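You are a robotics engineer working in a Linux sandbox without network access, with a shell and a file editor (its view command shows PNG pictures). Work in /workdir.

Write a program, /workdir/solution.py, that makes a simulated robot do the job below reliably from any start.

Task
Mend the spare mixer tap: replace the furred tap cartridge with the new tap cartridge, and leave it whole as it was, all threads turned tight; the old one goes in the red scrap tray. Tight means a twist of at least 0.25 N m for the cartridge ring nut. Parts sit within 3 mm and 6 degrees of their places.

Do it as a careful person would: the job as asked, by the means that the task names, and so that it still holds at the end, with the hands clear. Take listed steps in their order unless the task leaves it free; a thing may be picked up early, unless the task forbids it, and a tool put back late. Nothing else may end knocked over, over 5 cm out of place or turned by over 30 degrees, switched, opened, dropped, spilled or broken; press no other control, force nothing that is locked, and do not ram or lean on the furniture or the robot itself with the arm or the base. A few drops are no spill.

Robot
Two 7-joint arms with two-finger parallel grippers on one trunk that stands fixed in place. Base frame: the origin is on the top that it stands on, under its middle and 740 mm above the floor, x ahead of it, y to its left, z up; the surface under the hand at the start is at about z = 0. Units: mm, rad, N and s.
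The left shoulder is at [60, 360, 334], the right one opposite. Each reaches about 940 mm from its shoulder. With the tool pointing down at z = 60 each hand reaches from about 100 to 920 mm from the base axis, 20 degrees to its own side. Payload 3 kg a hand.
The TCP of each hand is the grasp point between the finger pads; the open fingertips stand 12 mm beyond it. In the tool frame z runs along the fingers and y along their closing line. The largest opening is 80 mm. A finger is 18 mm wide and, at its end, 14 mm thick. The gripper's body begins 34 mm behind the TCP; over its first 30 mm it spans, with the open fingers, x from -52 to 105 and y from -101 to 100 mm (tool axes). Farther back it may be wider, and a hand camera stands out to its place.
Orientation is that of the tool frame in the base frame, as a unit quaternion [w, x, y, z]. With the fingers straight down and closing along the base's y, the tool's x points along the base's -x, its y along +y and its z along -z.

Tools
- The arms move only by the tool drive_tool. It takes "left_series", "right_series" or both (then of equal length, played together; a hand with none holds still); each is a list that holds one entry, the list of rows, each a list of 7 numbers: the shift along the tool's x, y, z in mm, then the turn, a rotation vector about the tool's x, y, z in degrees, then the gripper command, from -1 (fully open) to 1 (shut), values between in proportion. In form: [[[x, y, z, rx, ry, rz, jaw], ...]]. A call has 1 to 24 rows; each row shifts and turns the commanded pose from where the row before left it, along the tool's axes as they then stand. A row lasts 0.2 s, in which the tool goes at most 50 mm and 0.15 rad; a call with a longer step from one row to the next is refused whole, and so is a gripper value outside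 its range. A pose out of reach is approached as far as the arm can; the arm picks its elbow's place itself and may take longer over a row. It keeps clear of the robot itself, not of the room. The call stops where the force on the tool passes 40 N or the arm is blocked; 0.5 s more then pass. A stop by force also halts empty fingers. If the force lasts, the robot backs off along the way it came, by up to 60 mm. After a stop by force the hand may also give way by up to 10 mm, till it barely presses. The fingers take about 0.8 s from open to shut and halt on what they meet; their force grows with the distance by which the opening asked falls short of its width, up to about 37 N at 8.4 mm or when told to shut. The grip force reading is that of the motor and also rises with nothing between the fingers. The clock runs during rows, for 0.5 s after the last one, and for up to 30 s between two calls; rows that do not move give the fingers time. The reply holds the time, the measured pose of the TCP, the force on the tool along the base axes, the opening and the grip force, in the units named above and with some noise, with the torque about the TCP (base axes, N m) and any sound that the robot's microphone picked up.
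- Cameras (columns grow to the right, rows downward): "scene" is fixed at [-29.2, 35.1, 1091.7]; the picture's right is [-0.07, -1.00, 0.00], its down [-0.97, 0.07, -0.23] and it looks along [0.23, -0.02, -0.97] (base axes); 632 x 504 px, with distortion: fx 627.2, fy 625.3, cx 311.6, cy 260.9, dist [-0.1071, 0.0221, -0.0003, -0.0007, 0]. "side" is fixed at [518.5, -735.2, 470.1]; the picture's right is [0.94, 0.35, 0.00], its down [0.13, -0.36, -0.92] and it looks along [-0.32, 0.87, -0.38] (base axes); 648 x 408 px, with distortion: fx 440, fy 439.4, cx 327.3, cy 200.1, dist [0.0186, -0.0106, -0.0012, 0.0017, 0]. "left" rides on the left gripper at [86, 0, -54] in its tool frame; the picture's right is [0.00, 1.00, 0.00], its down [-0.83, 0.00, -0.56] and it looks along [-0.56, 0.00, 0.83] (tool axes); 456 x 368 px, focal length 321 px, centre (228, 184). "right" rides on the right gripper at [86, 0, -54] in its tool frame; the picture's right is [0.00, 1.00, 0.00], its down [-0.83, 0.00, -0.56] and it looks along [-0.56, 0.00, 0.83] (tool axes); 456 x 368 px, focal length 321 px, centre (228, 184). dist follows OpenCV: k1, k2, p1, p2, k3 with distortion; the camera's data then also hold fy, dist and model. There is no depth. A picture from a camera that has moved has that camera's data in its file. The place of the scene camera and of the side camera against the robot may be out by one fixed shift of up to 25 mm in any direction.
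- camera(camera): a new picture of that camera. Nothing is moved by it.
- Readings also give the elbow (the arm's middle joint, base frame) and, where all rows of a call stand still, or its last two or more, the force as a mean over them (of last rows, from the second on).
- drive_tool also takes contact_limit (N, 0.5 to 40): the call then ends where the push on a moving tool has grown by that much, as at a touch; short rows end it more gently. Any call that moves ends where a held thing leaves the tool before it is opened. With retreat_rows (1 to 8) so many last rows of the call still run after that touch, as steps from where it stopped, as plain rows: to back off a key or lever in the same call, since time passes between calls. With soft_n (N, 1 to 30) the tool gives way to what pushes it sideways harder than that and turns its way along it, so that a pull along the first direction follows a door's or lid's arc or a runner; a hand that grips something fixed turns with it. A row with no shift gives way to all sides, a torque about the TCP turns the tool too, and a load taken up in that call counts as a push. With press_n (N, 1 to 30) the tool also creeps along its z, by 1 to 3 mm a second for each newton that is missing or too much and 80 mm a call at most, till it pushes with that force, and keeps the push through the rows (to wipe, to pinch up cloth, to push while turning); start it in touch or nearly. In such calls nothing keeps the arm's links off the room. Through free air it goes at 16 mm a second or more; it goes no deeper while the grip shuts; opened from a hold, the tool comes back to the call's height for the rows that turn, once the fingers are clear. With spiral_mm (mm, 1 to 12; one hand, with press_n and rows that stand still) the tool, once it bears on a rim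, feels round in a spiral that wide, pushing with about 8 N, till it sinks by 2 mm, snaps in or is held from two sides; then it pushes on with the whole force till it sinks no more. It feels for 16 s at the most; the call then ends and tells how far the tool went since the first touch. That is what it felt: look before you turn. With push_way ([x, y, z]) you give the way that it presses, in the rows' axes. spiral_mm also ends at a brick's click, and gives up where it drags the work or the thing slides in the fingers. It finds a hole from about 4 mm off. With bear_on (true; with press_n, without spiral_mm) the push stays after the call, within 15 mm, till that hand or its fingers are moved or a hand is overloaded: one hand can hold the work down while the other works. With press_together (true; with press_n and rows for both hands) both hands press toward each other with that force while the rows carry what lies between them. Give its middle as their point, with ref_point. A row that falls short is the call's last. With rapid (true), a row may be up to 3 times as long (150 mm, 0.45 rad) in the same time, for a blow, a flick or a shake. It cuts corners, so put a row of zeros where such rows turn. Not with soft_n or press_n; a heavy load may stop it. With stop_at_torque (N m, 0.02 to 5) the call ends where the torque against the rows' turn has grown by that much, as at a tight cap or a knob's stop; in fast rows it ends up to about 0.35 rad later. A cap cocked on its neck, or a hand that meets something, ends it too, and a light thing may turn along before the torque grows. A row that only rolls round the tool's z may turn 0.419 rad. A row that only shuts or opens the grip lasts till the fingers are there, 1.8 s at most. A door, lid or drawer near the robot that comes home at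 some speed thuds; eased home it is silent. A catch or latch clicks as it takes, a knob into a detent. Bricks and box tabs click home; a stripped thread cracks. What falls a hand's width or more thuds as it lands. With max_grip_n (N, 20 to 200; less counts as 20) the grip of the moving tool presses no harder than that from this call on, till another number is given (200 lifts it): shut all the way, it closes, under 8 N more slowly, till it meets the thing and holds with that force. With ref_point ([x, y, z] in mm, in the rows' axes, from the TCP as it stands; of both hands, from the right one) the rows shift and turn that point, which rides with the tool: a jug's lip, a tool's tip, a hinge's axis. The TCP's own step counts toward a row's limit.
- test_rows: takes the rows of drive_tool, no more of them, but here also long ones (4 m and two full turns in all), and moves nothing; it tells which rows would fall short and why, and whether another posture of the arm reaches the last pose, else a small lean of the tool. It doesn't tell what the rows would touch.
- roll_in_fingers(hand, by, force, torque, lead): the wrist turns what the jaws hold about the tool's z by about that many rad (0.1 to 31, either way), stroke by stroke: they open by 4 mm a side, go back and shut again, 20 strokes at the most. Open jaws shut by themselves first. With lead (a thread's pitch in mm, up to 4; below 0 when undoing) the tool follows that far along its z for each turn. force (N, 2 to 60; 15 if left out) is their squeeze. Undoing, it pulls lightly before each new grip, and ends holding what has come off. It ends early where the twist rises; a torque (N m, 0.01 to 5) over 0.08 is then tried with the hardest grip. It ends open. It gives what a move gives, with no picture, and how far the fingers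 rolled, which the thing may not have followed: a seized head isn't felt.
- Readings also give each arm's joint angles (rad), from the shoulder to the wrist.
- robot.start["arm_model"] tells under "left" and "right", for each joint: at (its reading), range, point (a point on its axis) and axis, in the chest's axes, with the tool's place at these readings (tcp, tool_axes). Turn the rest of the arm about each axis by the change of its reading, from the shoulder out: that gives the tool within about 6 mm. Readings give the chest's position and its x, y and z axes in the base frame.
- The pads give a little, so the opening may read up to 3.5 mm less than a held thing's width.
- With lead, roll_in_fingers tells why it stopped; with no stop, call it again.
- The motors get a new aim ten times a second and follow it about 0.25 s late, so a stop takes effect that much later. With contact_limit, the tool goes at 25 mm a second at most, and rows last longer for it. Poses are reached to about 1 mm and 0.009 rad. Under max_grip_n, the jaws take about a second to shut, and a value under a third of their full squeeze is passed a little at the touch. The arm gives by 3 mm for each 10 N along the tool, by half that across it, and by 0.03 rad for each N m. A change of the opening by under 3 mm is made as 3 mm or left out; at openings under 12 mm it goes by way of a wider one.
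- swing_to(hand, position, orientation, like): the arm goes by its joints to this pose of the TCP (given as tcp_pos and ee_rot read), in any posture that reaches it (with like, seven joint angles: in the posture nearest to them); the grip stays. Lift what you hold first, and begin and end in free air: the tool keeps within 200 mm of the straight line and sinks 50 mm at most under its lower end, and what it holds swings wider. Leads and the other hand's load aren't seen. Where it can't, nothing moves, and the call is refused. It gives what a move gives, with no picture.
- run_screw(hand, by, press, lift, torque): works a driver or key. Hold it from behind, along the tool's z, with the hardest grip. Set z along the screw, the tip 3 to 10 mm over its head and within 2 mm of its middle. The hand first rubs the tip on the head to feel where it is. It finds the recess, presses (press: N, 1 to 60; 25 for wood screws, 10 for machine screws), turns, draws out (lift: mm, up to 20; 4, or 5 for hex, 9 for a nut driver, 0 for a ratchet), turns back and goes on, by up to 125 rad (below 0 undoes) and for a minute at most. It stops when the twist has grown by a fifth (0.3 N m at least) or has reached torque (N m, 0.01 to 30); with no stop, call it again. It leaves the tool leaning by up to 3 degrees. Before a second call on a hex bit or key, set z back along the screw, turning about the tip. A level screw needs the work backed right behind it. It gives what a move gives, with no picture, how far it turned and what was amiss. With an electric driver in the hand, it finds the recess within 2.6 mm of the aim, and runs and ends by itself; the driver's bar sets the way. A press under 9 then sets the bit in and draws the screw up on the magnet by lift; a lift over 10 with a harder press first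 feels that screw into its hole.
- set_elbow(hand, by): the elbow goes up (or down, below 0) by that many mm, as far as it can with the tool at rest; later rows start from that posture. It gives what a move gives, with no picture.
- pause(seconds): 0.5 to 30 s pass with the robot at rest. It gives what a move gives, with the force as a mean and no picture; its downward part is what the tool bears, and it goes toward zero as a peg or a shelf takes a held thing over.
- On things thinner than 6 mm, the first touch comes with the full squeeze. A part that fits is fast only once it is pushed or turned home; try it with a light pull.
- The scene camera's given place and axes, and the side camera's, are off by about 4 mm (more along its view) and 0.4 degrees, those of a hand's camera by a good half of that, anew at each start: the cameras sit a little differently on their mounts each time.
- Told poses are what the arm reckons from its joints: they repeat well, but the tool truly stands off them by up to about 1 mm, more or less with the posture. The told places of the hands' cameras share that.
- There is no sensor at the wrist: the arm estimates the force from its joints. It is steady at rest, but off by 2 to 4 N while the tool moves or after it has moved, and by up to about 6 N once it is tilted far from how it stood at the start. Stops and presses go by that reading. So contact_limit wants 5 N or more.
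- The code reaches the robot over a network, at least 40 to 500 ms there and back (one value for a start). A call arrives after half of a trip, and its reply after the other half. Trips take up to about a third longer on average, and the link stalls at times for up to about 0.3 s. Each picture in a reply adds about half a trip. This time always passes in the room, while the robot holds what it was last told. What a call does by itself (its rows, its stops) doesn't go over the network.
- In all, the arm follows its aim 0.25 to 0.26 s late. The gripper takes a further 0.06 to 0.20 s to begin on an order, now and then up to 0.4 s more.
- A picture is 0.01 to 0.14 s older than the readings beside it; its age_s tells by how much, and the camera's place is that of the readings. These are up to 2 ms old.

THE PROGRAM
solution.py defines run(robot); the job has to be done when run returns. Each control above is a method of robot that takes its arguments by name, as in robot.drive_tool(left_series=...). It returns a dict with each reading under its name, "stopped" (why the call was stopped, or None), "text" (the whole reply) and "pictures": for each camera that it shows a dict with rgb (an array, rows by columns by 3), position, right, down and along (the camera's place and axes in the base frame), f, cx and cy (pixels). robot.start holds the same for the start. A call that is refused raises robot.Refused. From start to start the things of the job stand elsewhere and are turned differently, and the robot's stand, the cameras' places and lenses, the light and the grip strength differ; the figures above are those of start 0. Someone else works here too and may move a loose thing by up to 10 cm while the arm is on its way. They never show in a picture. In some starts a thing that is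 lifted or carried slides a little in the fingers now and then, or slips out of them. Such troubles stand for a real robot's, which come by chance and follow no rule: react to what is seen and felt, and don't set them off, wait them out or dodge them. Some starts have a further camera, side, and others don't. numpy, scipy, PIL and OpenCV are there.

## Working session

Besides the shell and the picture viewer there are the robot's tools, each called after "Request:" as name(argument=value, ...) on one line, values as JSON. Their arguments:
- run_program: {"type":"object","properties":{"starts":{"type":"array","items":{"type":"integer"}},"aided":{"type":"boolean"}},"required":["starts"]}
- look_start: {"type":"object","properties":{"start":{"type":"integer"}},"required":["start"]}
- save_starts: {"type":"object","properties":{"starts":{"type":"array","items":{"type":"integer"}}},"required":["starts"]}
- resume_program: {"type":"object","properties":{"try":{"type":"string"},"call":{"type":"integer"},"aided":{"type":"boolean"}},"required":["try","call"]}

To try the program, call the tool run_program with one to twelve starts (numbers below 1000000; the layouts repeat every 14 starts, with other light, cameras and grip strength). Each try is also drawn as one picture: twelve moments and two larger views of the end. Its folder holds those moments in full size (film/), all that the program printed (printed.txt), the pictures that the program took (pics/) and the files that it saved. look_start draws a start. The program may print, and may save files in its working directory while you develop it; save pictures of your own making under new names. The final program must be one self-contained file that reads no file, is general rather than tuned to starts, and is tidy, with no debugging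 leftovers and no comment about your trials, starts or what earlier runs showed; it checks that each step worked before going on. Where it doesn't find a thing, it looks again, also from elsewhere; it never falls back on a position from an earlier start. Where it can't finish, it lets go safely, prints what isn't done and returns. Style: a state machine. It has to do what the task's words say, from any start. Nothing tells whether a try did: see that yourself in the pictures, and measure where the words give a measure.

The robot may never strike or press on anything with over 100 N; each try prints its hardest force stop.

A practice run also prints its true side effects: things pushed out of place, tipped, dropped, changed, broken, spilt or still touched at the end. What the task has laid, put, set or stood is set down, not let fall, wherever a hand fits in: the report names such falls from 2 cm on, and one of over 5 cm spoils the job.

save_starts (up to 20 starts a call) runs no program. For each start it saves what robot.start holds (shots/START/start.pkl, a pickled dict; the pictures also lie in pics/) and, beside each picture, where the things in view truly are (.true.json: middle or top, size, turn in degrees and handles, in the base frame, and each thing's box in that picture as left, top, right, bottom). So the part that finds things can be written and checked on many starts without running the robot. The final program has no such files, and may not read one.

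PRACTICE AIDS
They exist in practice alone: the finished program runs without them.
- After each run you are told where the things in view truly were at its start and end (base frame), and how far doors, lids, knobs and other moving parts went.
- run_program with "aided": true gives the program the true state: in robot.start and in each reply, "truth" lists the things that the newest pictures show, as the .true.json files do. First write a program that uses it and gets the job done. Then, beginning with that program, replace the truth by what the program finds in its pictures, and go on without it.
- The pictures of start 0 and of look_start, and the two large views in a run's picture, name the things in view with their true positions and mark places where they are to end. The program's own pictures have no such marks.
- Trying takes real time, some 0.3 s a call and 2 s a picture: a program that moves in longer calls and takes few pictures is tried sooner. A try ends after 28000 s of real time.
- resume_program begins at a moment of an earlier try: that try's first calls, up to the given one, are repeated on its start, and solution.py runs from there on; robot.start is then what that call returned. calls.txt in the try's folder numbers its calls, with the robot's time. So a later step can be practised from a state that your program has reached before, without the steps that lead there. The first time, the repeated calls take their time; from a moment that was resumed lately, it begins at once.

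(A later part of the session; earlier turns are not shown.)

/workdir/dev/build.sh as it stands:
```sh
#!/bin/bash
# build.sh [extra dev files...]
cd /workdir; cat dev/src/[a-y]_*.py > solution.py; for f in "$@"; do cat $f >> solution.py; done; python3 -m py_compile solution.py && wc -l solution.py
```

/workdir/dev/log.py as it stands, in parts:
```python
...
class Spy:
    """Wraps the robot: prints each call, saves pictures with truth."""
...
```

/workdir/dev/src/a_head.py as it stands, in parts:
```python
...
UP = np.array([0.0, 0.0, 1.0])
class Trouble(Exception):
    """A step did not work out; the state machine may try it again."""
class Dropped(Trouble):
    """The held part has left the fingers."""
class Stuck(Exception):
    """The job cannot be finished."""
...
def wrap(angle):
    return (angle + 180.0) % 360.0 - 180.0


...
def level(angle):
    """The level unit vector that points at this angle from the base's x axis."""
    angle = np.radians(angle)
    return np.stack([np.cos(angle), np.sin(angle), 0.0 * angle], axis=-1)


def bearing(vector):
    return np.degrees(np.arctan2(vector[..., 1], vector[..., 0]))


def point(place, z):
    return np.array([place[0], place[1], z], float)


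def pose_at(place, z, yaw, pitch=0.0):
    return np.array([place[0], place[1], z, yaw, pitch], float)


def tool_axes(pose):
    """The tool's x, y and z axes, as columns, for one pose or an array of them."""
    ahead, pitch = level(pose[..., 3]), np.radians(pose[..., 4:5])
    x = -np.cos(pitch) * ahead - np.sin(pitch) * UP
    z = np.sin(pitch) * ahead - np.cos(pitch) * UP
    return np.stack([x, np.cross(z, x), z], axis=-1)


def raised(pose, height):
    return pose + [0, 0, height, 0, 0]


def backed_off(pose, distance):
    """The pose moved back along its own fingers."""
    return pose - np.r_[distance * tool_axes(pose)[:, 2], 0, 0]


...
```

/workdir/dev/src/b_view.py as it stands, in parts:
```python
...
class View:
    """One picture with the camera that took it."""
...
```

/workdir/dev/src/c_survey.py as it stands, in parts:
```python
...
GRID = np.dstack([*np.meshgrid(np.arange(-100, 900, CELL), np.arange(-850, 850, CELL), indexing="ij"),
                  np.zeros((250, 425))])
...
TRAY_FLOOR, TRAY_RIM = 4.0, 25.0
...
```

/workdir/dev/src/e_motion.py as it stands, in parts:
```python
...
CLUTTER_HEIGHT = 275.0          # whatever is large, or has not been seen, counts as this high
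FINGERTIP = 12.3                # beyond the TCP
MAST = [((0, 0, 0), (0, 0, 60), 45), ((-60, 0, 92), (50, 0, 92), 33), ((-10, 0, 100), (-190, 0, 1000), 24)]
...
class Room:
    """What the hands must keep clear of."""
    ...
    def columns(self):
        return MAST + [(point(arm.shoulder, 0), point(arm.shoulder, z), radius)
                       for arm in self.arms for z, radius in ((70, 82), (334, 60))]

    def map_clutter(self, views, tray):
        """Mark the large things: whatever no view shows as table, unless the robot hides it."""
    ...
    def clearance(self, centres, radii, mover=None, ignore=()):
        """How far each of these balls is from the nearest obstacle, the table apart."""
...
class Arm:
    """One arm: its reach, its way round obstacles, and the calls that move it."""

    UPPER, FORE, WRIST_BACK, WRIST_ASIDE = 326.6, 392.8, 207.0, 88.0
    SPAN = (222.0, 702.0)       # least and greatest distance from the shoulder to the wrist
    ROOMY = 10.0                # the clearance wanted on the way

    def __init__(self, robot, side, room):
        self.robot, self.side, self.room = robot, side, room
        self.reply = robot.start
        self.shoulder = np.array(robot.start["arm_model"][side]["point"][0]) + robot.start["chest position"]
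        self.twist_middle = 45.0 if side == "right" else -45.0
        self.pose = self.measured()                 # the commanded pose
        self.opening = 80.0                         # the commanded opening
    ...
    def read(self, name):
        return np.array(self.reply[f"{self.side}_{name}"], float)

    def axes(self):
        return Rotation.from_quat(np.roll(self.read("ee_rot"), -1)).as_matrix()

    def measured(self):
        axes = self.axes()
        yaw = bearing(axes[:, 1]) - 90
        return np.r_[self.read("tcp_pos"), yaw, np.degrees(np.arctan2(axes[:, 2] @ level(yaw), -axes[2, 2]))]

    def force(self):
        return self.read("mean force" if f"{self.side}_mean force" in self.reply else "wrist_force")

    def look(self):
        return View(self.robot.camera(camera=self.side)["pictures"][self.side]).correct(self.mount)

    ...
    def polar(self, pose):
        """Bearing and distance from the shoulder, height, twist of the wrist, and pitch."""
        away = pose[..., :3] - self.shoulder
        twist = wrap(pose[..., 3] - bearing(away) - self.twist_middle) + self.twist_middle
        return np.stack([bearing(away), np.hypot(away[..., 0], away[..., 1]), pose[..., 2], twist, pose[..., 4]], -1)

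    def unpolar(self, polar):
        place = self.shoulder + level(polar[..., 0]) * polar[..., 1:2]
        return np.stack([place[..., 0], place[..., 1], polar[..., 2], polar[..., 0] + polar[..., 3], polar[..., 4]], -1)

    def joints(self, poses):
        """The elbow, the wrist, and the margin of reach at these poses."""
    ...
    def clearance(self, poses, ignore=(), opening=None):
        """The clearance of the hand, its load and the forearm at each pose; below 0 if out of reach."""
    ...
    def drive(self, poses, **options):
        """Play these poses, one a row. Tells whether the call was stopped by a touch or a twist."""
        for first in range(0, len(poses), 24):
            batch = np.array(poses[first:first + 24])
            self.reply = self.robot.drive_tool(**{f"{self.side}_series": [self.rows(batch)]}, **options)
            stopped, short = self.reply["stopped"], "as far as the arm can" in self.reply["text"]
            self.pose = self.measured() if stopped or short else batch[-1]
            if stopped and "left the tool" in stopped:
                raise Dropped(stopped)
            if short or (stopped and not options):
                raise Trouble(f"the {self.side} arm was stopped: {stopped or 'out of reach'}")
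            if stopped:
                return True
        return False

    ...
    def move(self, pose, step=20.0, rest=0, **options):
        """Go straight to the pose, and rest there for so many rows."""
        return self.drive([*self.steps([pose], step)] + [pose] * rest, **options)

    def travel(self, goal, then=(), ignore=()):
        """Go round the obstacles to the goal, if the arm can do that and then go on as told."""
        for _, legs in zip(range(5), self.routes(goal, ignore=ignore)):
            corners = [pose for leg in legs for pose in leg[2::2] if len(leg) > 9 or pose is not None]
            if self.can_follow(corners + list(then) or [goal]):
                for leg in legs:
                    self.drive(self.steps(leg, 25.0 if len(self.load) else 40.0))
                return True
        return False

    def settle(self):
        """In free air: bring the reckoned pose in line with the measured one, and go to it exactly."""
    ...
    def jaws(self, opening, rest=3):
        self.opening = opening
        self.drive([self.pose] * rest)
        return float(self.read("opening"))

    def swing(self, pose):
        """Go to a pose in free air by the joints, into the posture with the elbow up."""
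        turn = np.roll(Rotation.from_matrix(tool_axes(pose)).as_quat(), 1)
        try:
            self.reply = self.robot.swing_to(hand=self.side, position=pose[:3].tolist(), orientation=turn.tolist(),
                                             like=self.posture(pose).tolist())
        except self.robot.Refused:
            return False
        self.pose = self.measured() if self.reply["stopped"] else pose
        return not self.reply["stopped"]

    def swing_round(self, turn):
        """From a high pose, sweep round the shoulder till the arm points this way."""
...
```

Request:
run_program(starts=[2], aided=true)

```text
start 2: the program ran to its end; ended at 81 s after 269 calls; force stops 0; side effects: none; picture: runs/018_start2/film.png
truly, at the start (base frame, mm): new tap cartridge middle [336.0, 303.0, 34.0], turned -82.0 degrees; cartridge ring nut middle [210.0, 290.0, 96.0], turned 180.0 degrees; mixer lever middle [210.0, 324.0, 129.0], turned 180.0 degrees; scrap dish top [205.0, -210.0, 4.0], turned -90.0 degrees; leaflet middle [547.0, 103.0, 133.0], turned -82.0 degrees; hobby tool box lid middle [634.0, 640.0, 167.0], turned to -0.0 degrees (shut 0.0, open 105.0); hobby tool box middle [635.0, 640.0, 62.0], turned -90.0 degrees; third socket switch middle [758.0, -255.0, 287.0], turned to -7.0 degrees (shut -7.0, open 7.0); fourth socket switch middle [758.0, -285.0, 287.0], turned to 7.0 degrees (shut -7.0, open 7.0)
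truly, at the end (base frame, mm): new tap cartridge middle [336.0, 303.0, 34.0], turned -82.0 degrees; cartridge ring nut middle [210.0, 290.0, 96.0], turned 180.0 degrees; mixer lever middle [210.0, 324.0, 129.0], turned 180.0 degrees; scrap dish top [205.0, -210.0, 4.0], turned -90.0 degrees; leaflet middle [547.0, 103.0, 133.0], turned -82.0 degrees
truly, parts that move: hobby tool box lid turns from 0 (shut) to 105 (open) degrees: -0 at the start, -0 to -0 on the way, -0 at the end; third socket switch turns from -7 (shut) to 7 (open) degrees: -7 at the start, -7 to -7 on the way, -7 at the end; fourth socket switch turns from -7 (shut) to 7 (open) degrees: 7 at the start, 7 to 7 on the way, 7 at the end
  1 swing l t2 [158.4 819.3 429.9] 65.3 -0.0 F[ 1.1 -1.6  0.7] Mz-0.03 o80.0 g0 q3 -0.0  
  2 swing l t5 [-242.7  719.7  429.9] 129.9 0.1 F[ 1.3 -0.6  0.2] Mz-0.01 o80.0 g0 q3 -0.1  
[-125.   -16.5   -4.5  122.    -1.4   74.4    1.1] [-130.   -16.4    0.   121.9    0.    74.5    0. ]
  3 swing r t7 [ 506.7 -504.4  430.4] -40.0 -0.1 F[-0.7  1.1  0.2] Mz0.06 o80.0 g0 q3 -0.0  
  4 swing r t9 [ 141.1 -823.2  430. ] -80.0 0.2 F[ 0.4  0.1 -0.3] Mz0.14 o80.0 g0 q3 -0.0  
[-77.3 -16.5  -2.4 122.   -0.7  74.3   0.6] [-80.  -16.4   0.  121.9   0.   74.5  -0. ]
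  5 pic scene ['<module>', '_run_code'] new ta [336, 303, 34] -82 0 | cartri [210, 290, 96] 180 0 | mixer  [210, 324, 129] 180 0
  6 swing l t12 [-365.2  559.7  430.2] 155.0 0.2 F[-0.1  1.2 -0.2] Mz-0.14 o80.0 g0 q3 -0.1  
  7 swing r t15 [ 508.8 -500.6  429.9] -17.5 -0.2 F[ 1.4 -2.5  0.1] Mz0.14 o80.0 g0 q3 0.0  
  8 swing r t18 [392.1 -27.3 429.9] 44.8 -0.2 F[-1.1 -1.1  0.6] Mz0.07 o80.0 g0 q3 0.0  
  10 drive r t20 [300.3 100.2 329.7] 110.0 -0.1 F[-0.2 -0.4  0.7] Mz0.1 o80.0 g0 q3 0.1  
True
  11 swing r t21 [300.3  99.7 329.6] 110.0 0.2 F[ 0.3 -0.2  0.3] Mz0.02 o80.0 g0 q3 0.1  
[ 54.5  -4.8   7.8 124.5   0.8  60.1 -48.1] [ 62.5  -4.6   0.  124.3   0.   60.3 -47.6]
az 155.0
225 [15, 90, 105, 120, 135, 150, 165, 180, 195, 270]
165 [15, 30, 45, 105, 120, 135, 150, 165, 180, 195, 210, 225]
128 [15, 30, 105, 120, 135, 150, 165, 180, 195, 210]
97 [120, 135, 150, 165, 180, 195]
az 140.0
225 [-15, 0, 90, 105, 120, 135, 150, 165, 180, 270]
165 [15, 30, 45, 90, 105, 120, 135, 150, 165, 180, 195, 210, 225, 270]
128 [15, 30, 45, 90, 105, 120, 135, 150, 165, 180, 195, 210, 225, 270]
97 [120, 135, 150, 165, 180, 195]
az 125.0
225 [0, 90, 105, 120, 135, 150, 165]
165 [-30, 0, 15, 30, 45, 60, 75, 90, 105, 120, 135, 150, 165, 180, 195, 210, 225, 240, 255, 270]
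128 [0, 15, 30, 45, 90, 105, 120, 135, 150, 165, 180, 195, 210, 225, 270]
97 [120, 135, 150, 165, 180, 195]
right hand would fall short: row 2 (row 2: the arm would meet the other arm; short by 9.0 mm and 0.0 rad; no clear posture reaches the last pose from here; it does with the tool turned by [-0.192, 0.192, 0.0] rad about the base axes)
```

```bash
cd /workdir; cat runs/018*/printed.txt | cut -c1-220
```

```text
  1 swing l t2 [158.4 819.3 429.9] 65.3 -0.0 F[ 1.1 -1.6  0.7] Mz-0.03 o80.0 g0 q3 -0.0  
  2 swing l t5 [-242.7  719.7  429.9] 129.9 0.1 F[ 1.3 -0.6  0.2] Mz-0.01 o80.0 g0 q3 -0.1  
[-125.   -16.5   -4.5  122.    -1.4   74.4    1.1] [-130.   -16.4    0.   121.9    0.    74.5    0. ]
  3 swing r t7 [ 506.7 -504.4  430.4] -40.0 -0.1 F[-0.7  1.1  0.2] Mz0.06 o80.0 g0 q3 -0.0  
  4 swing r t9 [ 141.1 -823.2  430. ] -80.0 0.2 F[ 0.4  0.1 -0.3] Mz0.14 o80.0 g0 q3 -0.0  
[-77.3 -16.5  -2.4 122.   -0.7  74.3   0.6] [-80.  -16.4   0.  121.9   0.   74.5  -0. ]
  5 pic scene ['<module>', '_run_code'] new ta [336, 303, 34] -82 0 | cartri [210, 290, 96] 180 0 | mixer  [210, 324, 129] 180 0
  6 swing l t12 [-365.2  559.7  430.2] 155.0 0.2 F[-0.1  1.2 -0.2] Mz-0.14 o80.0 g0 q3 -0.1  
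  7 swing r t15 [ 508.8 -500.6  429.9] -17.5 -0.2 F[ 1.4 -2.5  0.1] Mz0.14 o80.0 g0 q3 0.0  
  8 swing r t18 [392.1 -27.3 429.9] 44.8 -0.2 F[-1.1 -1.1  0.6] Mz0.07 o80.0 g0 q3 0.0  
  10 drive r t20 [300.3 100.2 329.7] 110.0 -0.1 F[-0.2 -0.4  0.7] Mz0.1 o80.0 g0 q3 0.1  
True
  11 swing r t21 [300.3  99.7 329.6] 110.0 0.2 F[ 0.3 -0.2  0.3] Mz0.02 o80.0 g0 q3 0.1  
[ 54.5  -4.8   7.8 124.5   0.8  60.1 -48.1] [ 62.5  -4.6   0.  124.3   0.   60.3 -47.6]
az 155.0
225 [15, 90, 105, 120, 135, 150, 165, 180, 195, 270]
165 [15, 30, 45, 105, 120, 135, 150, 165, 180, 195, 210, 225]
128 [15, 30, 105, 120, 135, 150, 165, 180, 195, 210]
97 [120, 135, 150, 165, 180, 195]
az 140.0
225 [-15, 0, 90, 105, 120, 135, 150, 165, 180, 270]
165 [15, 30, 45, 90, 105, 120, 135, 150, 165, 180, 195, 210, 225, 270]
128 [15, 30, 45, 90, 105, 120, 135, 150, 165, 180, 195, 210, 225, 270]
97 [120, 135, 150, 165, 180, 195]
az 125.0
225 [0, 90, 105, 120, 135, 150, 165]
165 [-30, 0, 15, 30, 45, 60, 75, 90, 105, 120, 135, 150, 165, 180, 195, 210, 225, 240, 255, 270]
128 [0, 15, 30, 45, 90, 105, 120, 135, 150, 165, 180, 195, 210, 225, 270]
97 [120, 135, 150, 165, 180, 195]
right hand would fall short: row 2 (row 2: the arm would meet the other arm; short by 9.0 mm and 0.0 rad; no clear posture reaches the last pose from here; it does with the tool turned by [-0.192, 0.192, 0.0] rad about t
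```

```bash
cd /workdir; for r in 008 009 010 012; do echo == $r; grep -E '^(turn|hold|more)|T new' runs/${r}_start0/printed.txt | sed -E 's/.*cartridge (\[[^]]*\] [-0-9.]+).*/   nut \1/; s/ r\[[^]]*\]//; s/ e\[[^]]*\]//' | cut -c1-150 | head -34 | tail -26; done | head -90
```

```text
== 008
   nut [261.0, 240.0, 149.0] -160.0
   nut [260.0, 240.0, 101.0] -160.0
turn           t170.1 p[259.6 240.1 101.6] F[-2.87, -4.62, 7.26] M[0.11, 0.21, 0.12] o49.1 g36.6  
   nut [260.0, 240.0, 101.0] 111.0
turn           t180.1 p[259.6 239.6 101.7] F[1.6, 0.5, 0.9] M[-0.01, 0.23, 0.0] o49.3 g36.8 stopped in row 5 (right hand): the torque grew by the amou
   nut [260.0, 240.0, 100.0] 67.0
hold           t182.1 p[259.6 239.6 101.7] F[1.44, 0.98, 0.78] M[-0.02, 0.23, 0.0] o49.3 g36.5  
more           t183.9 p[259.6 239.6 101.6] F[1.67, 0.49, 0.93] M[-0.1, 0.24, -0.02] o49.3 g37.1  
more           t185.7 p[259.6 239.6 101.6] F[1.12, 0.79, 0.68] M[0.01, 0.19, -0.03] o49.3 g37.0  
more           t187.4 p[259.6 239.6 101.6] F[1.29, 0.27, 0.23] M[0.01, 0.23, -0.07] o49.3 g36.9  
more           t189.2 p[259.6 239.6 101.6] F[1.43, 0.08, -0.22] M[0.03, 0.15, -0.01] o49.3 g36.6  
more           t190.9 p[259.6 239.6 101.6] F[1.51, 0.49, 0.26] M[-0.08, 0.22, -0.02] o49.3 g36.7  
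   nut [260.0, 240.0, 100.0] 62.0
   nut [260.0, 240.0, 100.0] 62.0
   nut [260.0, 240.0, 100.0] 62.0
   nut [260.0, 240.0, 100.0] 62.0
   nut [260.0, 240.0, 100.0] 62.0
== 009
turn           t227.0 p[260.1 240.2 115.3] F[-2.78, -3.5, 7.57] M[-0.1, 0.09, -0.09] o45.1 g33.9  
turn           t237.0 p[260.6 241.2 124.1] F[1.5, 0.17, 3.14] M[-0.04, 0.14, 0.03] o9.0 g36.5  
turn           t246.2 p[261.1 241.5 123.8] F[1.14, -0.62, 0.19] M[0.04, 0.08, -0.29] o9.0 g37.1  
   nut [260.0, 240.0, 98.0] 107.0
turn           t256.5 p[260.5 240.9 124. ] F[0.63, 0.64, 0.8] M[-0.27, 0.07, -0.13] o9.0 g37.0  
   nut [260.0, 240.0, 98.0] 107.0
turn           t266.3 p[260.5 240.8 124. ] F[-1.12, 1.12, 1.07] M[-0.17, 0.26, 0.02] o9.0 g37.1  
   nut [260.0, 240.0, 98.0] 107.0
turn           t277.5 p[260.6 241.  124.4] F[-0.63, 0.87, 0.83] M[-0.05, -0.26, -0.2] o9.0 g37.4  
   nut [260.0, 240.0, 98.0] 107.0
turn           t288.9 p[260.9 241.1 125.2] F[0.53, 0.41, 0.78] M[0.01, 0.14, 0.11] o9.0 g36.8  
   nut [260.0, 240.0, 98.0] 107.0
turn           t299.1 p[260.8 241.  126.6] F[1.52, -1.43, 0.87] M[0.15, 0.32, -0.09] o9.0 g37.5  
   nut [260.0, 240.0, 98.0] 107.0
turn           t309.4 p[260.7 241.1 128.9] F[2.14, 1.17, 0.74] M[-0.1, 0.23, -0.1] o8.8 g36.8  
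   nut [260.0, 240.0, 98.0] 107.0
turn           t320.1 p[260.7 241.4 130.8] F[1.19, -1.23, 1.43] M[0.23, 0.19, -0.11] o8.8 g36.6  
   nut [260.0, 240.0, 98.0] 107.0
hold           t329.2 p[260.2 240.8 133.2] F[0.38, 0.48, 1.17] M[-0.11, 0.04, -0.11] o8.8 g37.0  
more           t330.9 p[260.2 240.9 133.2] F[0.41, 0.68, 1.86] M[-0.18, 0.03, 0.05] o8.8 g37.1  
more           t332.7 p[260.2 240.8 133.2] F[0.41, 0.57, 1.35] M[-0.21, 0.05, 0.04] o8.8 g36.9  
   nut [260.0, 240.0, 98.0] 107.0
more           t334.9 p[260.2 240.9 133.2] F[0.57, 0.9, 1.54] M[-0.21, 0.09, 0.15] o8.8 g37.4  
more           t336.6 p[260.2 240.8 133.2] F[0.93, 0.86, 1.04] M[-0.2, 0.08, 0.1] o8.8 g37.5  
   nut [260.0, 240.0, 98.0] 107.0
more           t338.8 p[260.3 240.8 133.1] F[0.97, 1.02, 0.87] M[-0.26, 0.12, 0.16] o8.5 g37.1  
== 010
turn           t219.5 p[259.1 239.8  94.6] F[-1.05, -0.89, 4.83] M[-0.07, 0.28, 0.08] o49.1 g36.1  
turn           t229.0 p[259.7 240.2  94.7] F[-1.4, -1.45, 4.14] M[0.0, 0.23, 0.13] o49.1 g36.7  
turn           t238.5 p[259.4 239.9  94.5] F[-1.87, -1.44, 4.16] M[0.1, 0.03, 0.09] o49.1 g36.5  
   nut [260.0, 240.0, 97.0] -74.0
turn           t246.8 p[259.6 240.1  94.5] F[-2.32, -0.78, 3.65] M[-0.05, 0.14, -0.13] o49.1 g35.8  
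   nut [260.0, 240.0, 96.0] -165.0
turn           t255.5 p[259.3 239.7  94.5] F[-2.67, -0.52, 4.75] M[-0.19, -0.33, -0.06] o49.1 g36.6  
   nut [260.0, 240.0, 96.0] 105.0
turn           t262.9 p[259.7 239.6  94.4] F[-0.7, -0.2, 4.5] M[0.0, 0.01, -0.14] o48.9 g35.9 stopped in row 4 (right hand): the torque grew by the am
   nut [260.0, 240.0, 96.0] 66.0
hold           t264.9 p[259.7 239.5  94.4] F[0.61, -0.63, 3.58] M[0.12, -0.31, -0.33] o48.9 g36.0  
more           t266.7 p[259.7 239.5  94.4] F[1.09, 0.15, 3.4] M[0.12, 0.39, 0.45] o48.9 g36.6  
more           t268.4 p[259.7 239.5  94.4] F[1.29, 0.36, 3.18] M[0.07, -0.27, 0.25] o48.9 g35.6  
   nut [260.0, 240.0, 96.0] 65.0
more           t270.6 p[259.7 239.6  94.4] F[1.0, 0.47, 3.14] M[0.06, 0.47, 0.5] o48.9 g36.2  
more           t272.3 p[259.7 239.6  94.4] F[1.15, 0.41, 3.06] M[-0.02, -0.31, 0.17] o48.9 g35.5  
   nut [260.0, 240.0, 96.0] 63.0
more           t274.5 p[259.7 239.6  94.4] F[0.76, 0.37, 2.47] M[-0.01, -0.06, 0.22] o48.9 g35.7  
more           t276.3 p[259.6 239.7  94.4] F[0.7, 0.38, 2.06] M[0.0, -0.23, 0.06] o48.9 g36.2  
   nut [260.0, 240.0, 96.0] 62.0
more           t278.4 p[259.6 239.7  94.4] F[0.65, 0.36, 2.13] M[0.03, 0.42, 0.47] o49.0 g36.6  
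more           t280.2 p[259.6 239.8  94.4] F[0.82, 0.29, 2.1] M[-0.02, 0.43, 0.48] o49.1 g36.8  
   nut [260.0, 240.0, 96.0] 61.0
   nut [260.0, 240.0, 96.0] 61.0
   nut [260.0, 240.0, 96.0] 61.0
   nut [260.0, 240.0, 96.0] 61.0
== 012
more           t276.5 p[260.  238.8  97.6] F[-0.59, -5.48, 3.05] M[-0.02, -0.11, 0.35] o49.1 g35.9  
   nut [260.0, 240.0, 96.0] 105.0
more           t279.1 p[259.8 239.5  97.5] F[-1.77, -1.74, 1.58] M[0.08, 0.1, 0.24] o49.1 g36.2  
   nut [260.0, 240.0, 96.0] 105.0
more           t281.6 p[259.7 239.8  97.5] F[-3.24, -1.96, 1.69] M[0.2, -0.29, 0.61] o48.7 g34.2  
   nut [260.0, 240.0, 96.0] 105.0
more           t284.2 p[259.8 240.   97.5] F[-2.05, 1.41, 1.03] M[0.09, 0.14, 0.29] o49.1 g36.5  
   nut [260.0, 240.0, 96.0] 105.0
more           t286.8 p[259.7 239.9  97.5] F[-2.0, 0.45, -0.49] M[-0.02, 0.17, 0.44] o48.9 g35.0  
   nut [260.0, 240.0, 96.0] 105.0
more           t289.4 p[259.8 240.   97.5] F[0.1, -0.04, 0.48] M[-0.1, -0.26, 0.31] o49.1 g36.3  
   nut [260.0, 240.0, 96.0] 105.0
more           t292.0 p[259.3 239.3  97.4] F[-1.62, -2.8, 2.18] M[0.08, 0.14, 0.32] o48.9 g34.8  
   nut [260.0, 240.0, 96.0] 105.0
more           t294.5 p[259.7 239.8  97.4] F[-1.56, 0.8, 0.4] M[0.07, -0.04, 0.34] o49.1 g36.7  
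   nut [260.0, 240.0, 96.0] 105.0
more           t297.1 p[260.1 240.4  97.4] F[0.35, 0.47, 0.89] M[-0.09, -0.08, -0.19] o48.9 g34.4  
```

```bash
cd /workdir; python3 - <<'E'
f='dev/src/e_motion.py'; s=open(f).read()
s=s.replace('''            corners = [pose for leg in legs for pose in leg[2::2] if len(leg) > 9 or pose is not None]
''','''            corners = [pose for leg in legs for pose in (leg[2::2] if len(leg) > 9 else leg[-1:])]
''')
s=s.replace('''    def swing(self, pose):''','''    def raise_elbow(self):
        rise = self.joints(self.pose)[0][2] - self.read("elbow")[2]
        if rise > 6:
            self.reply = self.robot.set_elbow(hand=self.side, by=float(rise + 10))

    def swing(self, pose):''')
s=s.replace('''            self.pose = self.measured() if stopped or short else batch[-1]
''','''            self.pose = batch[-1]
            if stopped or short:
                self.pose = raised(self.measured(), -self.force()[2] / STIFFNESS)
''')
s=s.replace('''FINGERTIP = 12.3 ''','''STIFFNESS = 2.3                 # N for each mm that the hand is held back along its fingers
FINGERTIP = 12.3 ''')
s=s.replace('ROOMY = 10.0 ','ROOMY = 16.0 ')
open(f,'w').write(s)
E
cd dev/src; cat > d_parts.py <<'E'
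# ------------------------------------------------------------------------------------- parts

class Lie:
    """How a part lies: the middle of its foot, and its axes (front, side, own up) as columns."""

    def __init__(self, foot, axes=np.eye(3)):
        self.foot, self.axes = np.array(foot, float), axes

    @classmethod
    def standing(cls, place, z=0.0, heading=0.0):
        return cls(point(place, z), np.stack([level(heading), level(heading + 90), UP], axis=1))

    @property
    def heading(self):
        return bearing(self.axes[:, 1]) - 90

    @property
    def tilt(self):
        return np.degrees(np.arccos(np.clip(self.axes[2, 2], -1, 1)))

    def at(self, points):
        return self.foot + np.asarray(points, float) @ self.axes.T

    def carried(self, origin, axes):
        """From a frame with this origin and these axes out into the base frame."""
        return Lie(origin + axes @ self.foot, axes @ self.axes)

    def seen_from(self, origin, axes):
        return Lie(axes.T @ (self.foot - origin), axes.T @ self.axes)


class Part:
    """A round part. Its heights count from its foot."""

    def __init__(self, name, grip, width, seat, height, balls):
        self.name = name
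        self.grip, self.width = grip, width         # where the TCP holds it, and how wide it is there
        self.seat, self.height = seat, height       # its foot's height in the tap, and its own height
        self.balls = np.array(balls, float)         # x, y, z, radius: they enclose it


LEVER = Part("lever", 14.3, 42.0, 113.5, 32.0, [(0, 0, 14, 24), (38, 0, 26, 13), (58, 0, 28, 13), (78, 0, 29, 13)])
NUT = Part("ring nut", 13.3, 49.5, 84.0, 25.0, [(0, 0, 12, 27)])
OLD = Part("old cartridge", 50.8, 23.0, 61.0, 68.0, [(0, 0, 16, 23), (0, 0, 48, 20)])
NEW = Part("new cartridge", 50.8, 23.0, 61.0, 68.0, OLD.balls)
STEM_TOP = 129.0
THREAD_PITCH, THREAD_LENGTH = 1.5, 4.5


E
cat > f_job.py <<'E'
# --------------------------------------------------------------------------------------- job

HOVER = 65.0            # a grasp is looked at from this far back
HAND_HEIGHT = 100.0     # the least height of an empty hand on its way
CARRY_HEIGHT = 78.0     # the least height of a part's foot on its way
TIGHT_SPOT = 4.0        # the least clearance at a grasp


class Job:
    """The state machine. Each state does one step, checks it, and returns the next state."""

    def __init__(self, robot):
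        self.robot, self.room = robot, Room()
        self.arms = [Arm(robot, side, self.room) for side in ("left", "right")]
        self.arm = None                 # the arm that works on the tap
        self.out = None                 # the arm that is over the table
        self.tap = None                 # its axis and the way its lever points
        self.tray = None
        self.scene_shift = np.zeros(3)
        self.on_tap = {LEVER, NUT, OLD}
        self.lies = {}                  # loose parts, as last seen
        self.held, self.hold = None, None       # the part in the hand, and how it lies in the tool's axes

    def run(self):
        state, tries = self.survey, 0
        try:
            while state:
                try:
                    print("state", state.__name__)
                    state, tries = state(), 0
                except Trouble as trouble:
                    tries += 1
                    print(f"{state.__name__}: {trouble}")
                    self.let_go()
                    if tries == 2:
                        raise Stuck(f"{state.__name__} keeps failing")
        except Stuck as reason:
            print("Not done:", reason)

    def let_go(self):
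        if self.out:
            self.out.jaws(80.0)
            self.held, self.out.load = None, np.zeros((0, 4))
            self.out.move(raised(self.out.pose, 70))

    # States.

    def survey(self):
        for arm in self.arms:
            arm.swing_round(130 if arm.side == "left" else -80)
        self.views = [self.overhead(), View(self.robot.start["pictures"]["scene"])]
        tap, tray, new = (spot(self.views[0]) for spot in (spot_tap, spot_tray, spot_blue))
        self.tap, self.tray = Lie.standing(tap), tray[0]
        self.note(NEW, Lie.standing(new))
        self.room.map_clutter(self.views, self.tray)
        self.room.things["tap"] = [(*tap[:2], 125, 150)]
        self.arm = min(self.arms, key=lambda arm: abs(np.linalg.norm((tap - arm.shoulder)[:2]) - 580))
        return self.measure_tap

    def measure_tap(self):
        arm, rough = self.bring_out(self.arm), self.tap.foot
        if not self.reach(arm, self.yaws_by_room(arm, rough, 235.0), 0):
            raise Stuck("the tap is out of reach")
        self.tap = self.see_lever_on_tap(arm, [arm.look()])
        views = []
        for z, side in ((225, 0), (225, 1), (165, 1), (165, 0.5), (165, 0)):
            low, high = self.yaw_window(arm, z, 140, 80.0)
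            if arm.travel(pose_at(self.tap.foot, z, low + side * (high - low)), ignore=["tap"]):
                arm.raise_elbow()
                views.append(arm.look())
        self.tap = self.see_lever_on_tap(arm, views)
        self.scene_shift = self.tap.foot - rough
        for view in self.views:
            view.origin = view.told_origin + self.scene_shift
        self.tray = self.tray + self.scene_shift
        self.note(NEW, Lie.standing(self.lies[NEW].foot + self.scene_shift))
        self.room.map_clutter(self.views, self.tray)
        self.note_tap()
        return self.lever_off

    def lever_off(self):
        arm = self.bring_out(self.arm)
        seated = self.seated(LEVER)
        self.grip_on_tap(LEVER, [self.grasp(LEVER, seated, turn) for turn in self.lever_turns(arm)])
        self.pull_off(LEVER)
        self.park(arm)
        return self.nut_off

    def nut_off(self):
        arm = self.bring_out(self.arm)
        z = NUT.seat + NUT.grip
        low, high = self.yaw_window(arm, z, 120, NUT.width + 16)
        self.grip_on_tap(NUT, [pose_at(self.tap.foot, z, low)])
        turned = 0.0
        while True:
            turned += high - low
            z = NUT.seat + NUT.grip + min(THREAD_PITCH * turned / 360, THREAD_LENGTH)
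            self.stroke(pose_at(self.tap.foot, z, high))
            arm.move(raised(arm.pose, 4.0), rest=3)
            if turned > 900: arm.look()
            if arm.measured()[2] > z + 2.8 and arm.force()[2] > -4 and turned > 360:
                break
            if turned > 2200:
                raise Trouble("the ring nut does not come loose")
            self.grip_again(NUT, pose_at(self.tap.foot, z, low))
        self.take_up(NUT, Lie.standing(self.tap.foot, arm.measured()[2] - NUT.grip))
        self.pull_off(NUT)
        self.park(arm)
        return self.old_out

    def old_out(self):
        arm = self.bring_out(self.arm)
        self.grip_on_tap(OLD, self.yaws_by_room(arm, self.tap.foot, OLD.seat + OLD.grip))
        self.pull_off(OLD)
        self.lay_in_tray(arm)
        return self.new_in

    def new_in(self):
        self.fetch(NEW)
        self.lower_onto_tap(NEW, NEW.seat + 2)
        self.press(NEW, 26.0)
        self.release(self.arm, NEW)
        self.on_tap.add(NEW)
        return self.nut_on

    def nut_on(self):
        arm = self.arm
        z = NUT.seat + NUT.grip
        self.fetch(NUT)
        low, high = self.yaw_window(arm, z, 120, NUT.width + 16, tested=False)
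        self.lower_onto_tap(NUT, NUT.seat + THREAD_LENGTH, high)
        arm.move(raised(arm.pose, -3.0), rest=2)
        self.held, arm.load = None, np.zeros((0, 4))
        self.stroke(arm.pose - [0, 0, 0.4, high - low, 0])
        turned = high - low
        while turned < 1500:
            z = NUT.seat + NUT.grip + max(THREAD_LENGTH - THREAD_PITCH * turned / 360, 0)
            self.grip_again(NUT, pose_at(self.tap.foot, z, high))
            if turned < 900:
                self.stroke(pose_at(self.tap.foot, z - 1.5, low))
            else:
                for yaw in np.linspace(high, low, 7)[1:]:
                    self.stroke(pose_at(self.tap.foot, z - 0.5, yaw))
                    arm.look()
            turned += high - low
        self.release(arm, NUT)
        self.on_tap.add(NUT)
        return self.lever_on

    def lever_on(self):
        self.fetch(LEVER)
        self.lower_onto_tap(LEVER, LEVER.seat + 2)
        self.press(LEVER, 30.0)
        self.release(self.arm, LEVER)
        self.on_tap.add(LEVER)
        return self.finish

    def finish(self):
        self.see_lever_on_tap(self.arm, [self.arm.look()])
        self.put_away(self.arm)
        self.overhead()

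    # Bookkeeping.

    def overhead(self):
        view = View(self.robot.camera(camera="scene")["pictures"]["scene"])
        view.origin = view.told_origin + self.scene_shift
        return view

    def seated(self, part):
        return Lie.standing(self.tap.foot, part.seat, self.tap.heading)

    def note(self, part, lie):
        self.lies[part] = lie
        self.room.things[part.name] = [(x, y, radius, z + 0.8 * radius) for (x, y, z), radius in
                                       zip(lie.at(part.balls[:, :3]), part.balls[:, 3])]

    def note_tap(self):
        top = LEVER.seat + LEVER.height if LEVER in self.on_tap else STEM_TOP
        arm_top = top if LEVER in self.on_tap else 75
        shapes = ([(0, 26, top)] + [(ahead, 15, arm_top) for ahead in (35, 55, 75)]
                  + [(ahead, 15, 75) for ahead in (90, 105)] + [(ahead, 62, 18) for ahead in (-25, 25)])
        self.room.things["tap"] = [(*self.tap.at((ahead, 0, 0))[:2], radius, z) for ahead, radius, z in shapes]
        self.room.things["tray"] = [(*self.tray[:2], 78, TRAY_RIM)]

    def take_up(self, part, lie, arm=None):
        """From now on the part, which lies so, rides with the hand."""
        arm = arm or self.arm
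        self.held, self.hold = part, lie.seen_from(arm.read("tcp_pos"), arm.axes())
        arm.load = np.c_[self.hold.at(part.balls[:, :3]), part.balls[:, 3]]
        self.lies.pop(part, None)
        self.room.things.pop(part.name, None)

    def pose_for(self, place, z, yaw, pitch=None):
        """The hand's pose that puts the held part's foot there: upright, unless a pitch is given."""
        if pitch is None:
            pitch = -np.degrees(np.arctan2(self.hold.axes[0, 2], -self.hold.axes[2, 2]))
        pose = pose_at(place, z, yaw, pitch)
        pose[:3] -= tool_axes(pose) @ self.hold.foot
        return pose

    def held_lie(self, arm):
        return self.hold.carried(arm.read("tcp_pos"), arm.axes())

    # Going places.

    def rest_bearing(self, arm):
        """An idle arm points away from the tap, so that its shoulder leaves the most room."""
        away = wrap(bearing(self.tap.foot - arm.shoulder) + 180)
        return np.clip(abs(away) - 10, 80, 150) * np.sign(arm.shoulder[1])

    def put_away(self, arm):
        high = arm.polar(arm.pose)
        high[1:] = 470, 430, 0, 0
        if not arm.travel(arm.unpolar(high)):
            raise Trouble(f"the {arm.side} arm cannot withdraw")
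        arm.swing_round(self.rest_bearing(arm))
        self.out = None

    def bring_out(self, arm):
        if self.out is not arm:
            for other in self.arms:
                if other is not arm:
                    self.put_away(other)
            arm.swing_round(-30 * np.sign(arm.shoulder[1]))
            self.out = arm
        return arm

    def yaws_by_room(self, arm, place, z, pitch=0.0, ignore=("tap",)):
        """Poses over a place, those with the most room and the least twist of the wrist first."""
        twists = np.arange(-180, 180, 15.0)
        poses = np.array([pose_at(place, z, bearing(place - arm.shoulder) + twist, pitch) for twist in twists])
        room = np.minimum(arm.clearance(poses, ignore), arm.clearance(raised(poses, HOVER), ignore))
        order = np.argsort(abs(twists) / 20 - np.minimum(room, 40))
        return poses[order][room[order] > TIGHT_SPOT]

    def yaw_window(self, arm, z, most, opening, tested=True):
        """The widest range of yaw, up to the given one, through which the hand can turn over the tap."""
        yaws = bearing(self.tap.foot - arm.shoulder) + arm.twist_middle + np.arange(-140, 141, 5.0)
        poses = np.array([pose_at(self.tap.foot, z, yaw) for yaw in yaws])
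        room = np.minimum(arm.clearance(poses, ["tap"], opening), 45)
        for steps in range(most // 5, 5, -1):
            least = np.lib.stride_tricks.sliding_window_view(room, steps + 1).min(axis=1)
            first = np.argmax(least - abs(np.arange(len(least)) - len(least) / 2) / 10)
            if least[first] > 20:
                return yaws[first], yaws[first + steps]
        raise Stuck("there is no room to turn the hand over the tap")

    def lever_turns(self, arm):
        """The hand's yaws against the handle with which it can hold the lever on the tap."""
        turns = np.array([0, 12, -12, 24, -24, 180, 168, 192, 156, 204])
        room = arm.clearance(np.array([self.grasp(LEVER, self.seated(LEVER), turn) for turn in turns]), ["tap"])
        order = np.argsort(np.arange(len(turns)) / 2 - np.minimum(room, 25))
        return turns[order][room[order] > TIGHT_SPOT]

    def reach(self, arm, poses, back=HOVER, ignore=()):
        """Go and wait behind the first of these poses that the arm can go on to; return its index."""
        for index, pose in enumerate(poses[:12]):
            hover = backed_off(pose, back)
            if arm.travel(hover, [pose], ignore):
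                arm.raise_elbow()
                arm.settle()
                return [index]
        return []

    # Handling.

    def grasp(self, part, lie, turn, pitch=0.0):
        centre = lie.at((0, 0, part.grip))
        return pose_at(centre, centre[2], lie.heading + turn, pitch)

    def close_on(self, arm, part):
        width = arm.jaws(0.0, rest=5)
        if abs(width - part.width) > 4:
            raise Trouble(f"the fingers closed to {width:.0f} mm, not on the {part.name}")

    def check_grip(self, arm):
        if abs(arm.read("opening") - self.held.width) > 6:
            raise Dropped(f"the {self.held.name} is no longer held")

    def grip_on_tap(self, part, poses):
        arm = self.arm
        arm.jaws(min(part.width + 26, 80))
        back = max(self.room.things["tap"][0][3] + 25 - poses[0][2], 45)
        for index in self.reach(arm, poses, back):
            arm.look()
            if arm.move(poses[index], step=8, rest=2, contact_limit=12):
                raise Trouble(f"something is in the way of the {part.name}")
            arm.settle()
            arm.look()
            self.close_on(arm, part)
            arm.look()
            if part is not NUT:
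                self.take_up(part, self.seated(part))
            return
        raise Stuck(f"the hand cannot get at the {part.name}")

    def stroke(self, pose):
        arm = self.arm
        rows = int(np.ceil(abs(pose[3] - arm.pose[3]) / 12))
        arm.drive([*np.linspace(arm.pose, pose, rows + 1)[1:], pose])

    def grip_again(self, part, pose):
        arm = self.arm
        arm.pose, here = arm.pose, arm.pose
        arm.move(pose_at(pose, pose[2], here[3]))
        arm.jaws(part.width + 16, rest=1)
        arm.drive(np.linspace(arm.pose, pose, int(np.ceil(abs(pose[3] - arm.pose[3]) / 22)) + 1)[1:])
        arm.settle()
        self.close_on(arm, part)

    def pull_off(self, part):
        arm = self.arm
        arm.move(raised(arm.pose, STEM_TOP + 12 - self.held_lie(arm).foot[2] - 20 * (part is OLD)), step=4, rest=1)
        self.check_grip(arm)
        self.on_tap.discard(part)
        self.note_tap()
        self.see_held(arm)

    def free_spots(self, arm):
        """Poses that stand the held part on a free piece of table, near the tap ones first."""
        places = GRID[::5, ::5].reshape(-1, 3)
        places = places[(places[:, 0] > 120) & (np.linalg.norm(places - self.tap.foot, axis=1) < 520)]
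        room = self.room.clearance(places + 15 * UP, 0.0, arm)
        reach = np.linalg.norm((places - self.arm.shoulder)[:, :2], axis=1)
        good = (room > 60) & (reach > 340) & (reach < 740)
        places = places[good]
        twist = arm.polar(arm.pose)[3]
        poses = np.array([[self.pose_for(place, 0, bearing(place - arm.shoulder) + twist + more)
                           for more in (0, -30, 30, -60, 60, -90, 90)] for place in places])
        room = arm.clearance(poses, opening=80.0)
        cost = (np.linalg.norm(places - self.tap.foot, axis=1)[:, None] + 6 * np.arange(poses.shape[1])
                - 3 * np.minimum(room, 45) + 1e4 * (room < arm.ROOMY))
        best = cost.argmin(axis=1)
        order = np.argsort(cost.min(axis=1))
        return [poses[n, best[n]] for n in order if room[n, best[n]] >= arm.ROOMY]

    def park(self, arm):
        for pose in self.free_spots(arm)[:12]:
            if arm.travel(raised(pose, CARRY_HEIGHT), [pose]):
                arm.look()
                return self.set_down(arm, pose)
        raise Stuck(f"there is no room for the {self.held.name}")

    def set_down(self, arm, pose):
        part = self.held
        self.check_grip(arm)
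        arm.move(raised(pose, 8), rest=1)
        self.see_held(arm)
        arm.move(raised(pose, -1.5), step=3, rest=2, contact_limit=10)
        self.note(part, self.held_lie(arm))
        self.release(arm, part)
        arm.look()

    def release(self, arm, part):
        self.held, arm.load = None, np.zeros((0, 4))
        arm.jaws(part.width + 8, rest=2)
        arm.jaws(min(part.width + 26, 80), rest=1)
        arm.move(backed_off(arm.pose, max(HOVER, HAND_HEIGHT - arm.pose[2])), rest=1)
        arm.settle()

    def lay_in_tray(self, arm):
        outward = bearing(self.tray - arm.shoulder)
        place = self.tray + 15 * level(outward)
        options = [self.pose_for(place, TRAY_FLOOR + 17.5 * np.sin(np.radians(abs(pitch))), outward + twist, pitch)
                   for pitch in (0, -10, -18, -25, -30) for twist in (0, 30, -30, 60, -60, 90, -90)]
        for pose in options:
            if arm.clearance(np.linspace(pose, raised(pose, 90), 4), ["tray"]).min() > TIGHT_SPOT \
                    and arm.travel(raised(pose, 90), [pose]):
                arm.look()
                return self.set_down(arm, pose)
        raise Stuck("the tray is out of reach")

    def fetch(self, part):
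        arm = self.arm
        for _ in range(3):
            lie = self.find(part)
            if part is LEVER:
                turns = self.lever_turns(arm)
            else:
                turns = self.yaws_by_room(arm, lie.foot, part.grip, ignore=[part.name])[:, 3] - lie.heading
            if self.pick(arm, part, [(turn, 0.0) for turn in turns]):
                return
            self.shift(part)
        raise Stuck(f"the {part.name} cannot be picked up")

    def shift(self, part):
        lie = self.lies[part]
        for arm in self.arms:
            outward = bearing(lie.foot - arm.shoulder) - lie.heading
            options = [(outward + twist, pitch) for pitch in (0, -15, -25, -32) for twist in (0, 20, -20, 40, -40)]
            if self.pick(arm, part, options):
                return self.park(arm)
        raise Stuck(f"the {part.name} is out of reach")

    def pick(self, arm, part, options):
        lie = self.lies[part]
        opening = min(part.width + 36, 80)
        poses = np.array([self.grasp(part, lie, *option) for option in options]).reshape(-1, 5)
        back = max(HOVER, HAND_HEIGHT - part.grip)
        usable = [n for n, pose in enumerate(poses) if
                  arm.clearance(np.linspace(pose, backed_off(pose, back), 4), [part.name], opening).min() > TIGHT_SPOT]
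        if not usable:
            return False
        self.bring_out(arm).jaws(opening)
        for index in self.reach(arm, poses[usable], back):
            option = options[usable[index]]
            for distance in (30, 0):
                self.see_loose(arm, part)
                arm.move(backed_off(self.grasp(part, self.lies[part], *option), distance), step=10, rest=2)
                arm.settle()
            arm.look()
            self.close_on(arm, part)
            self.take_up(part, self.lies[part], arm)
            self.see_held(arm)
            arm.move(raised(arm.pose, CARRY_HEIGHT))
            self.check_grip(arm)
            return True
        return False

    def lower_onto_tap(self, part, z, yaw=None):
        arm = self.arm
        mouth = 100.0 if part is NEW else STEM_TOP
        if part is LEVER:
            yaws = [self.tap.heading + arm.measured()[3] - self.held_lie(arm).heading]
        elif yaw is None:
            yaws = self.yaws_by_room(arm, self.tap.foot, z + part.grip)[:, 3]
        else:
            yaws = [yaw]
        self.room.things["tap"][0] = (*self.tap.foot[:2], 26, mouth)
        poses = [self.pose_for(self.tap.foot, z, yaw) for yaw in yaws]
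        for index in self.reach(arm, poses, mouth + 22 - z):
            self.check_grip(arm)
            self.see_held(arm)
            aim = self.tap.foot + self.aim_off(part)
            arm.move(self.pose_for(aim, mouth + 6, yaws[index]), rest=2)
            arm.settle()
            arm.look()
            arm.move(self.pose_for(aim, z, yaws[index]), step=3, rest=2, contact_limit=9)
            arm.look()
            self.note_tap()
            return
        raise Stuck(f"the {part.name} cannot be brought to the tap")

    def press(self, part, force):
        arm = self.arm
        here = arm.pose
        for push in (8, 14, 20, force):
            arm.move(raised(here, part.seat - self.held_lie(arm).foot[2] * 0 - (here[2] - part.grip) - push / STIFFNESS), step=2, rest=3)
        arm.look()
        arm.move(pose_at(here, arm.measured()[2], here[3], here[4]), step=4, rest=2)
        arm.look()


def run(robot):
    Job(robot).run()
E
cd /workdir; cat > dev/stub.py <<'E'

NAMES={LEVER:'mixer lever',NUT:'cartridge ring nut',OLD:'furred tap cartridge',NEW:'new tap cartridge'}
def true_lie(spy,part):
    t=spy.truth[NAMES[part]]; c=np.array(t['centre'],float)
    if t['tilt']>8: raise Stuck(f'tilted {t}')
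    if part is LEVER:
        h=t['yaw']-90; return Lie.standing(c-34*level(h),round(c[2]-16),h)
    return Lie.standing(c,max(0,c[2]-part.height/2-.5))
def _tap(s,arm,views):
    return Lie.standing(s.robot.truth['cartridge ring nut']['centre'],0,s.robot.truth['mixer lever']['yaw']-90)
def _held(s,arm): arm.look()
def _loose(s,arm,part):
    arm.look(); s.note(part,true_lie(s.robot,part))
def _find(s,part):
    lie=s.lies.get(part) or true_lie(s.robot,part)
    for arm in (s.arm,*s.arms):
        P=[p for pitch in (0,-15,-30) for p in s.yaws_by_room(arm,lie.foot,190.,pitch,())[:2]]
        if P and s.reach(s.bring_out(arm),P,0): break
    arm.look(); s.note(part,true_lie(s.robot,part)); return s.lies[part]
OFF={}
Job.see_lever_on_tap=_tap; Job.see_held=_held; Job.see_loose=_loose; Job.find=_find
Job.aim_off=lambda s,part: np.array(OFF.get(part,(0,0,0)),float)
def run(robot):
    Job(Spy(robot)).run()
E
dev/build.sh dev/log.py dev/stub.py
```

```text
1053 solution.py
```

Request:
run_program(starts=[14], aided=true)

```text
start 14: the program ran to its end; ended at 79 s after 65 calls; force stops 0; side effects: none; picture: runs/019_start14/film.png
truly, at the start (base frame, mm): new tap cartridge middle [171.0, -5.0, 34.0], turned -99.0 degrees; cartridge ring nut middle [260.0, 240.0, 96.0], turned 180.0 degrees; mixer lever middle [260.0, 274.0, 129.0], turned 180.0 degrees; scrap dish top [255.0, -260.0, 4.0], turned -90.0 degrees; leaflet middle [572.0, 45.0, 133.0], turned -94.0 degrees; hobby tool box lid middle [684.0, 590.0, 167.0], turned to -0.0 degrees (shut 0.0, open 105.0); hobby tool box middle [685.0, 590.0, 62.0], turned -90.0 degrees
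truly, at the end (base frame, mm): new tap cartridge middle [171.0, -5.0, 34.0], turned -99.0 degrees; cartridge ring nut middle [260.0, 240.0, 96.0], turned 180.0 degrees; mixer lever middle [352.0, 201.0, 17.0], turned -100.0 degrees; furred tap cartridge middle [260.0, 240.0, 95.0], turned 180.0 degrees; scrap dish top [255.0, -260.0, 4.0], turned -90.0 degrees; leaflet middle [572.0, 45.0, 133.0], turned -94.0 degrees
truly, parts that move: hobby tool box lid turns from 0 (shut) to 105 (open) degrees: -0 at the start, -0 to -0 on the way, -0 at the end
 o68.0 g0 q3 0.1  
  43 pic right ['grip_on_tap', 'lever_off'] new ta [171, -5, 34] -99 0 | cartri [260, 240, 96] 180 0 | mixer  [260, 274, 129] 180 0
  44 drive r t53 [260.1 240.2 126.6] 90.0 0.2 F[-1.3 -0.7 -0.2] Mz-0.08 o42.1 g34 q3 0.1  
  45 pic right ['grip_on_tap', 'lever_off'] new ta [171, -5, 34] -99 0 | cartri [260, 240, 96] 180 0 | mixer  [260, 274, 129] 180 0
  46 drive r t56 [260.5 239.6 153.9] 90.0 0.0 F[-2.2 -1.6 -1.9] Mz-0.41 o41.4 g33 q3 0.1  ['heard: pop']
  47 pic right ['_held', 'pull_off'] new ta [171, -5, 34] -99 0 | cartri [260, 240, 96] 180 0 | mixer  [261, 273, 143] 179 1 | furred [260, 240, 95] 180 0
  49 drive r t58 [319.3  49.8 155. ] 76.0 0.2 F[-0.4  0.2  0.4] Mz-0.16 o18.0 g0 q3 0.0 stopped in row 9 (right hand): the held thing left the tool; 
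lever_off: stopped in row 9 (right hand): the held thing left the tool; the commanded pose is now the measured one
  50 drive r t60 [319.6  49.7 155. ] 76.0 0.2 F[-0.2 -0.1  1. ] Mz-0.18 o79.9 g0 q3 0.0  
  51 drive r t61 [319.4  49.3 224.7] 76.0 0.2 F[-1.2  0.2 -0.7] Mz-0.14 o79.9 g0 q3 0.0  
state lever_off
  52 drive r t63 [319.5  49.4 224.8] 76.0 0.2 F[-1.2  0.1 -0.9] Mz-0.14 o68.0 g0 q3 0.0  
  54 drive r t64 [260.3 240.3 172.9] 90.0 0.0 F[-1.5 -0.9 -1.3] Mz-0.04 o68.0 g0 q3 0.2  
  55 drive r t66 [260.5 239.8 173.1] 89.8 0.2 F[-1.9 -1.4 -0.8] Mz0.02 o68.0 g0 q3 0.2  
  56 drive r t67 [259.7 240.  172.9] 89.8 0.2 F[-1.8 -2.2  0.4] Mz-0.02 o68.0 g0 q3 0.2  
  57 pic right ['grip_on_tap', 'lever_off'] new ta [171, -5, 34] -99 0 | cartri [260, 240, 96] 180 0 | mixer  [352, 201, 17] -100 90 | furred [260, 240, 95] 180 0
  58 drive r t70 [259.4 239.5 127.8] 89.8 0.2 F[-1.1 -0.2 -0.5] Mz-0.01 o68.0 g0 q3 0.1  
  59 drive r t71 [259.7 240.5 127.6] 90.4 -0.3 F[-1.1 -0.2 -0. ] Mz-0.1 o68.0 g0 q3 0.1  
  60 drive r t72 [260.6 240.4 127.9] 89.8 -0.3 F[-3.4 -1.8 -0.4] Mz-0.09 o68.0 g0 q3 0.1  
  61 drive r t73 [259.1 239.7 127.8] 90.0 0.1 F[-1.9  0.8  0.4] Mz-0.1 o68.0 g0 q3 0.1  
  62 pic right ['grip_on_tap', 'lever_off'] new ta [171, -5, 34] -99 0 | cartri [260, 240, 96] 180 0 | mixer  [352, 201, 17] -100 90 | furred [260, 240, 95] 180 0
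  63 drive r t75 [260.2 239.6 127.7] 89.9 0.2 F[-0.8  0.5 -0.2] Mz-0.08 o9.0 g35 q3 0.1  
lever_off: the fingers closed to 9 mm, not on the lever
  64 drive r t77 [259.8 239.7 127.6] 89.9 0.2 F[-2.6 -0.2 -0.4] Mz-0.08 o79.9 g0 q3 0.1  
  65 drive r t79 [259.1 239.  198.2] 89.9 0.2 F[-1.1  0.3 -1.9] Mz-0.17 o79.9 g0 q3 0.2  
Not done: lever_off keeps failing
```

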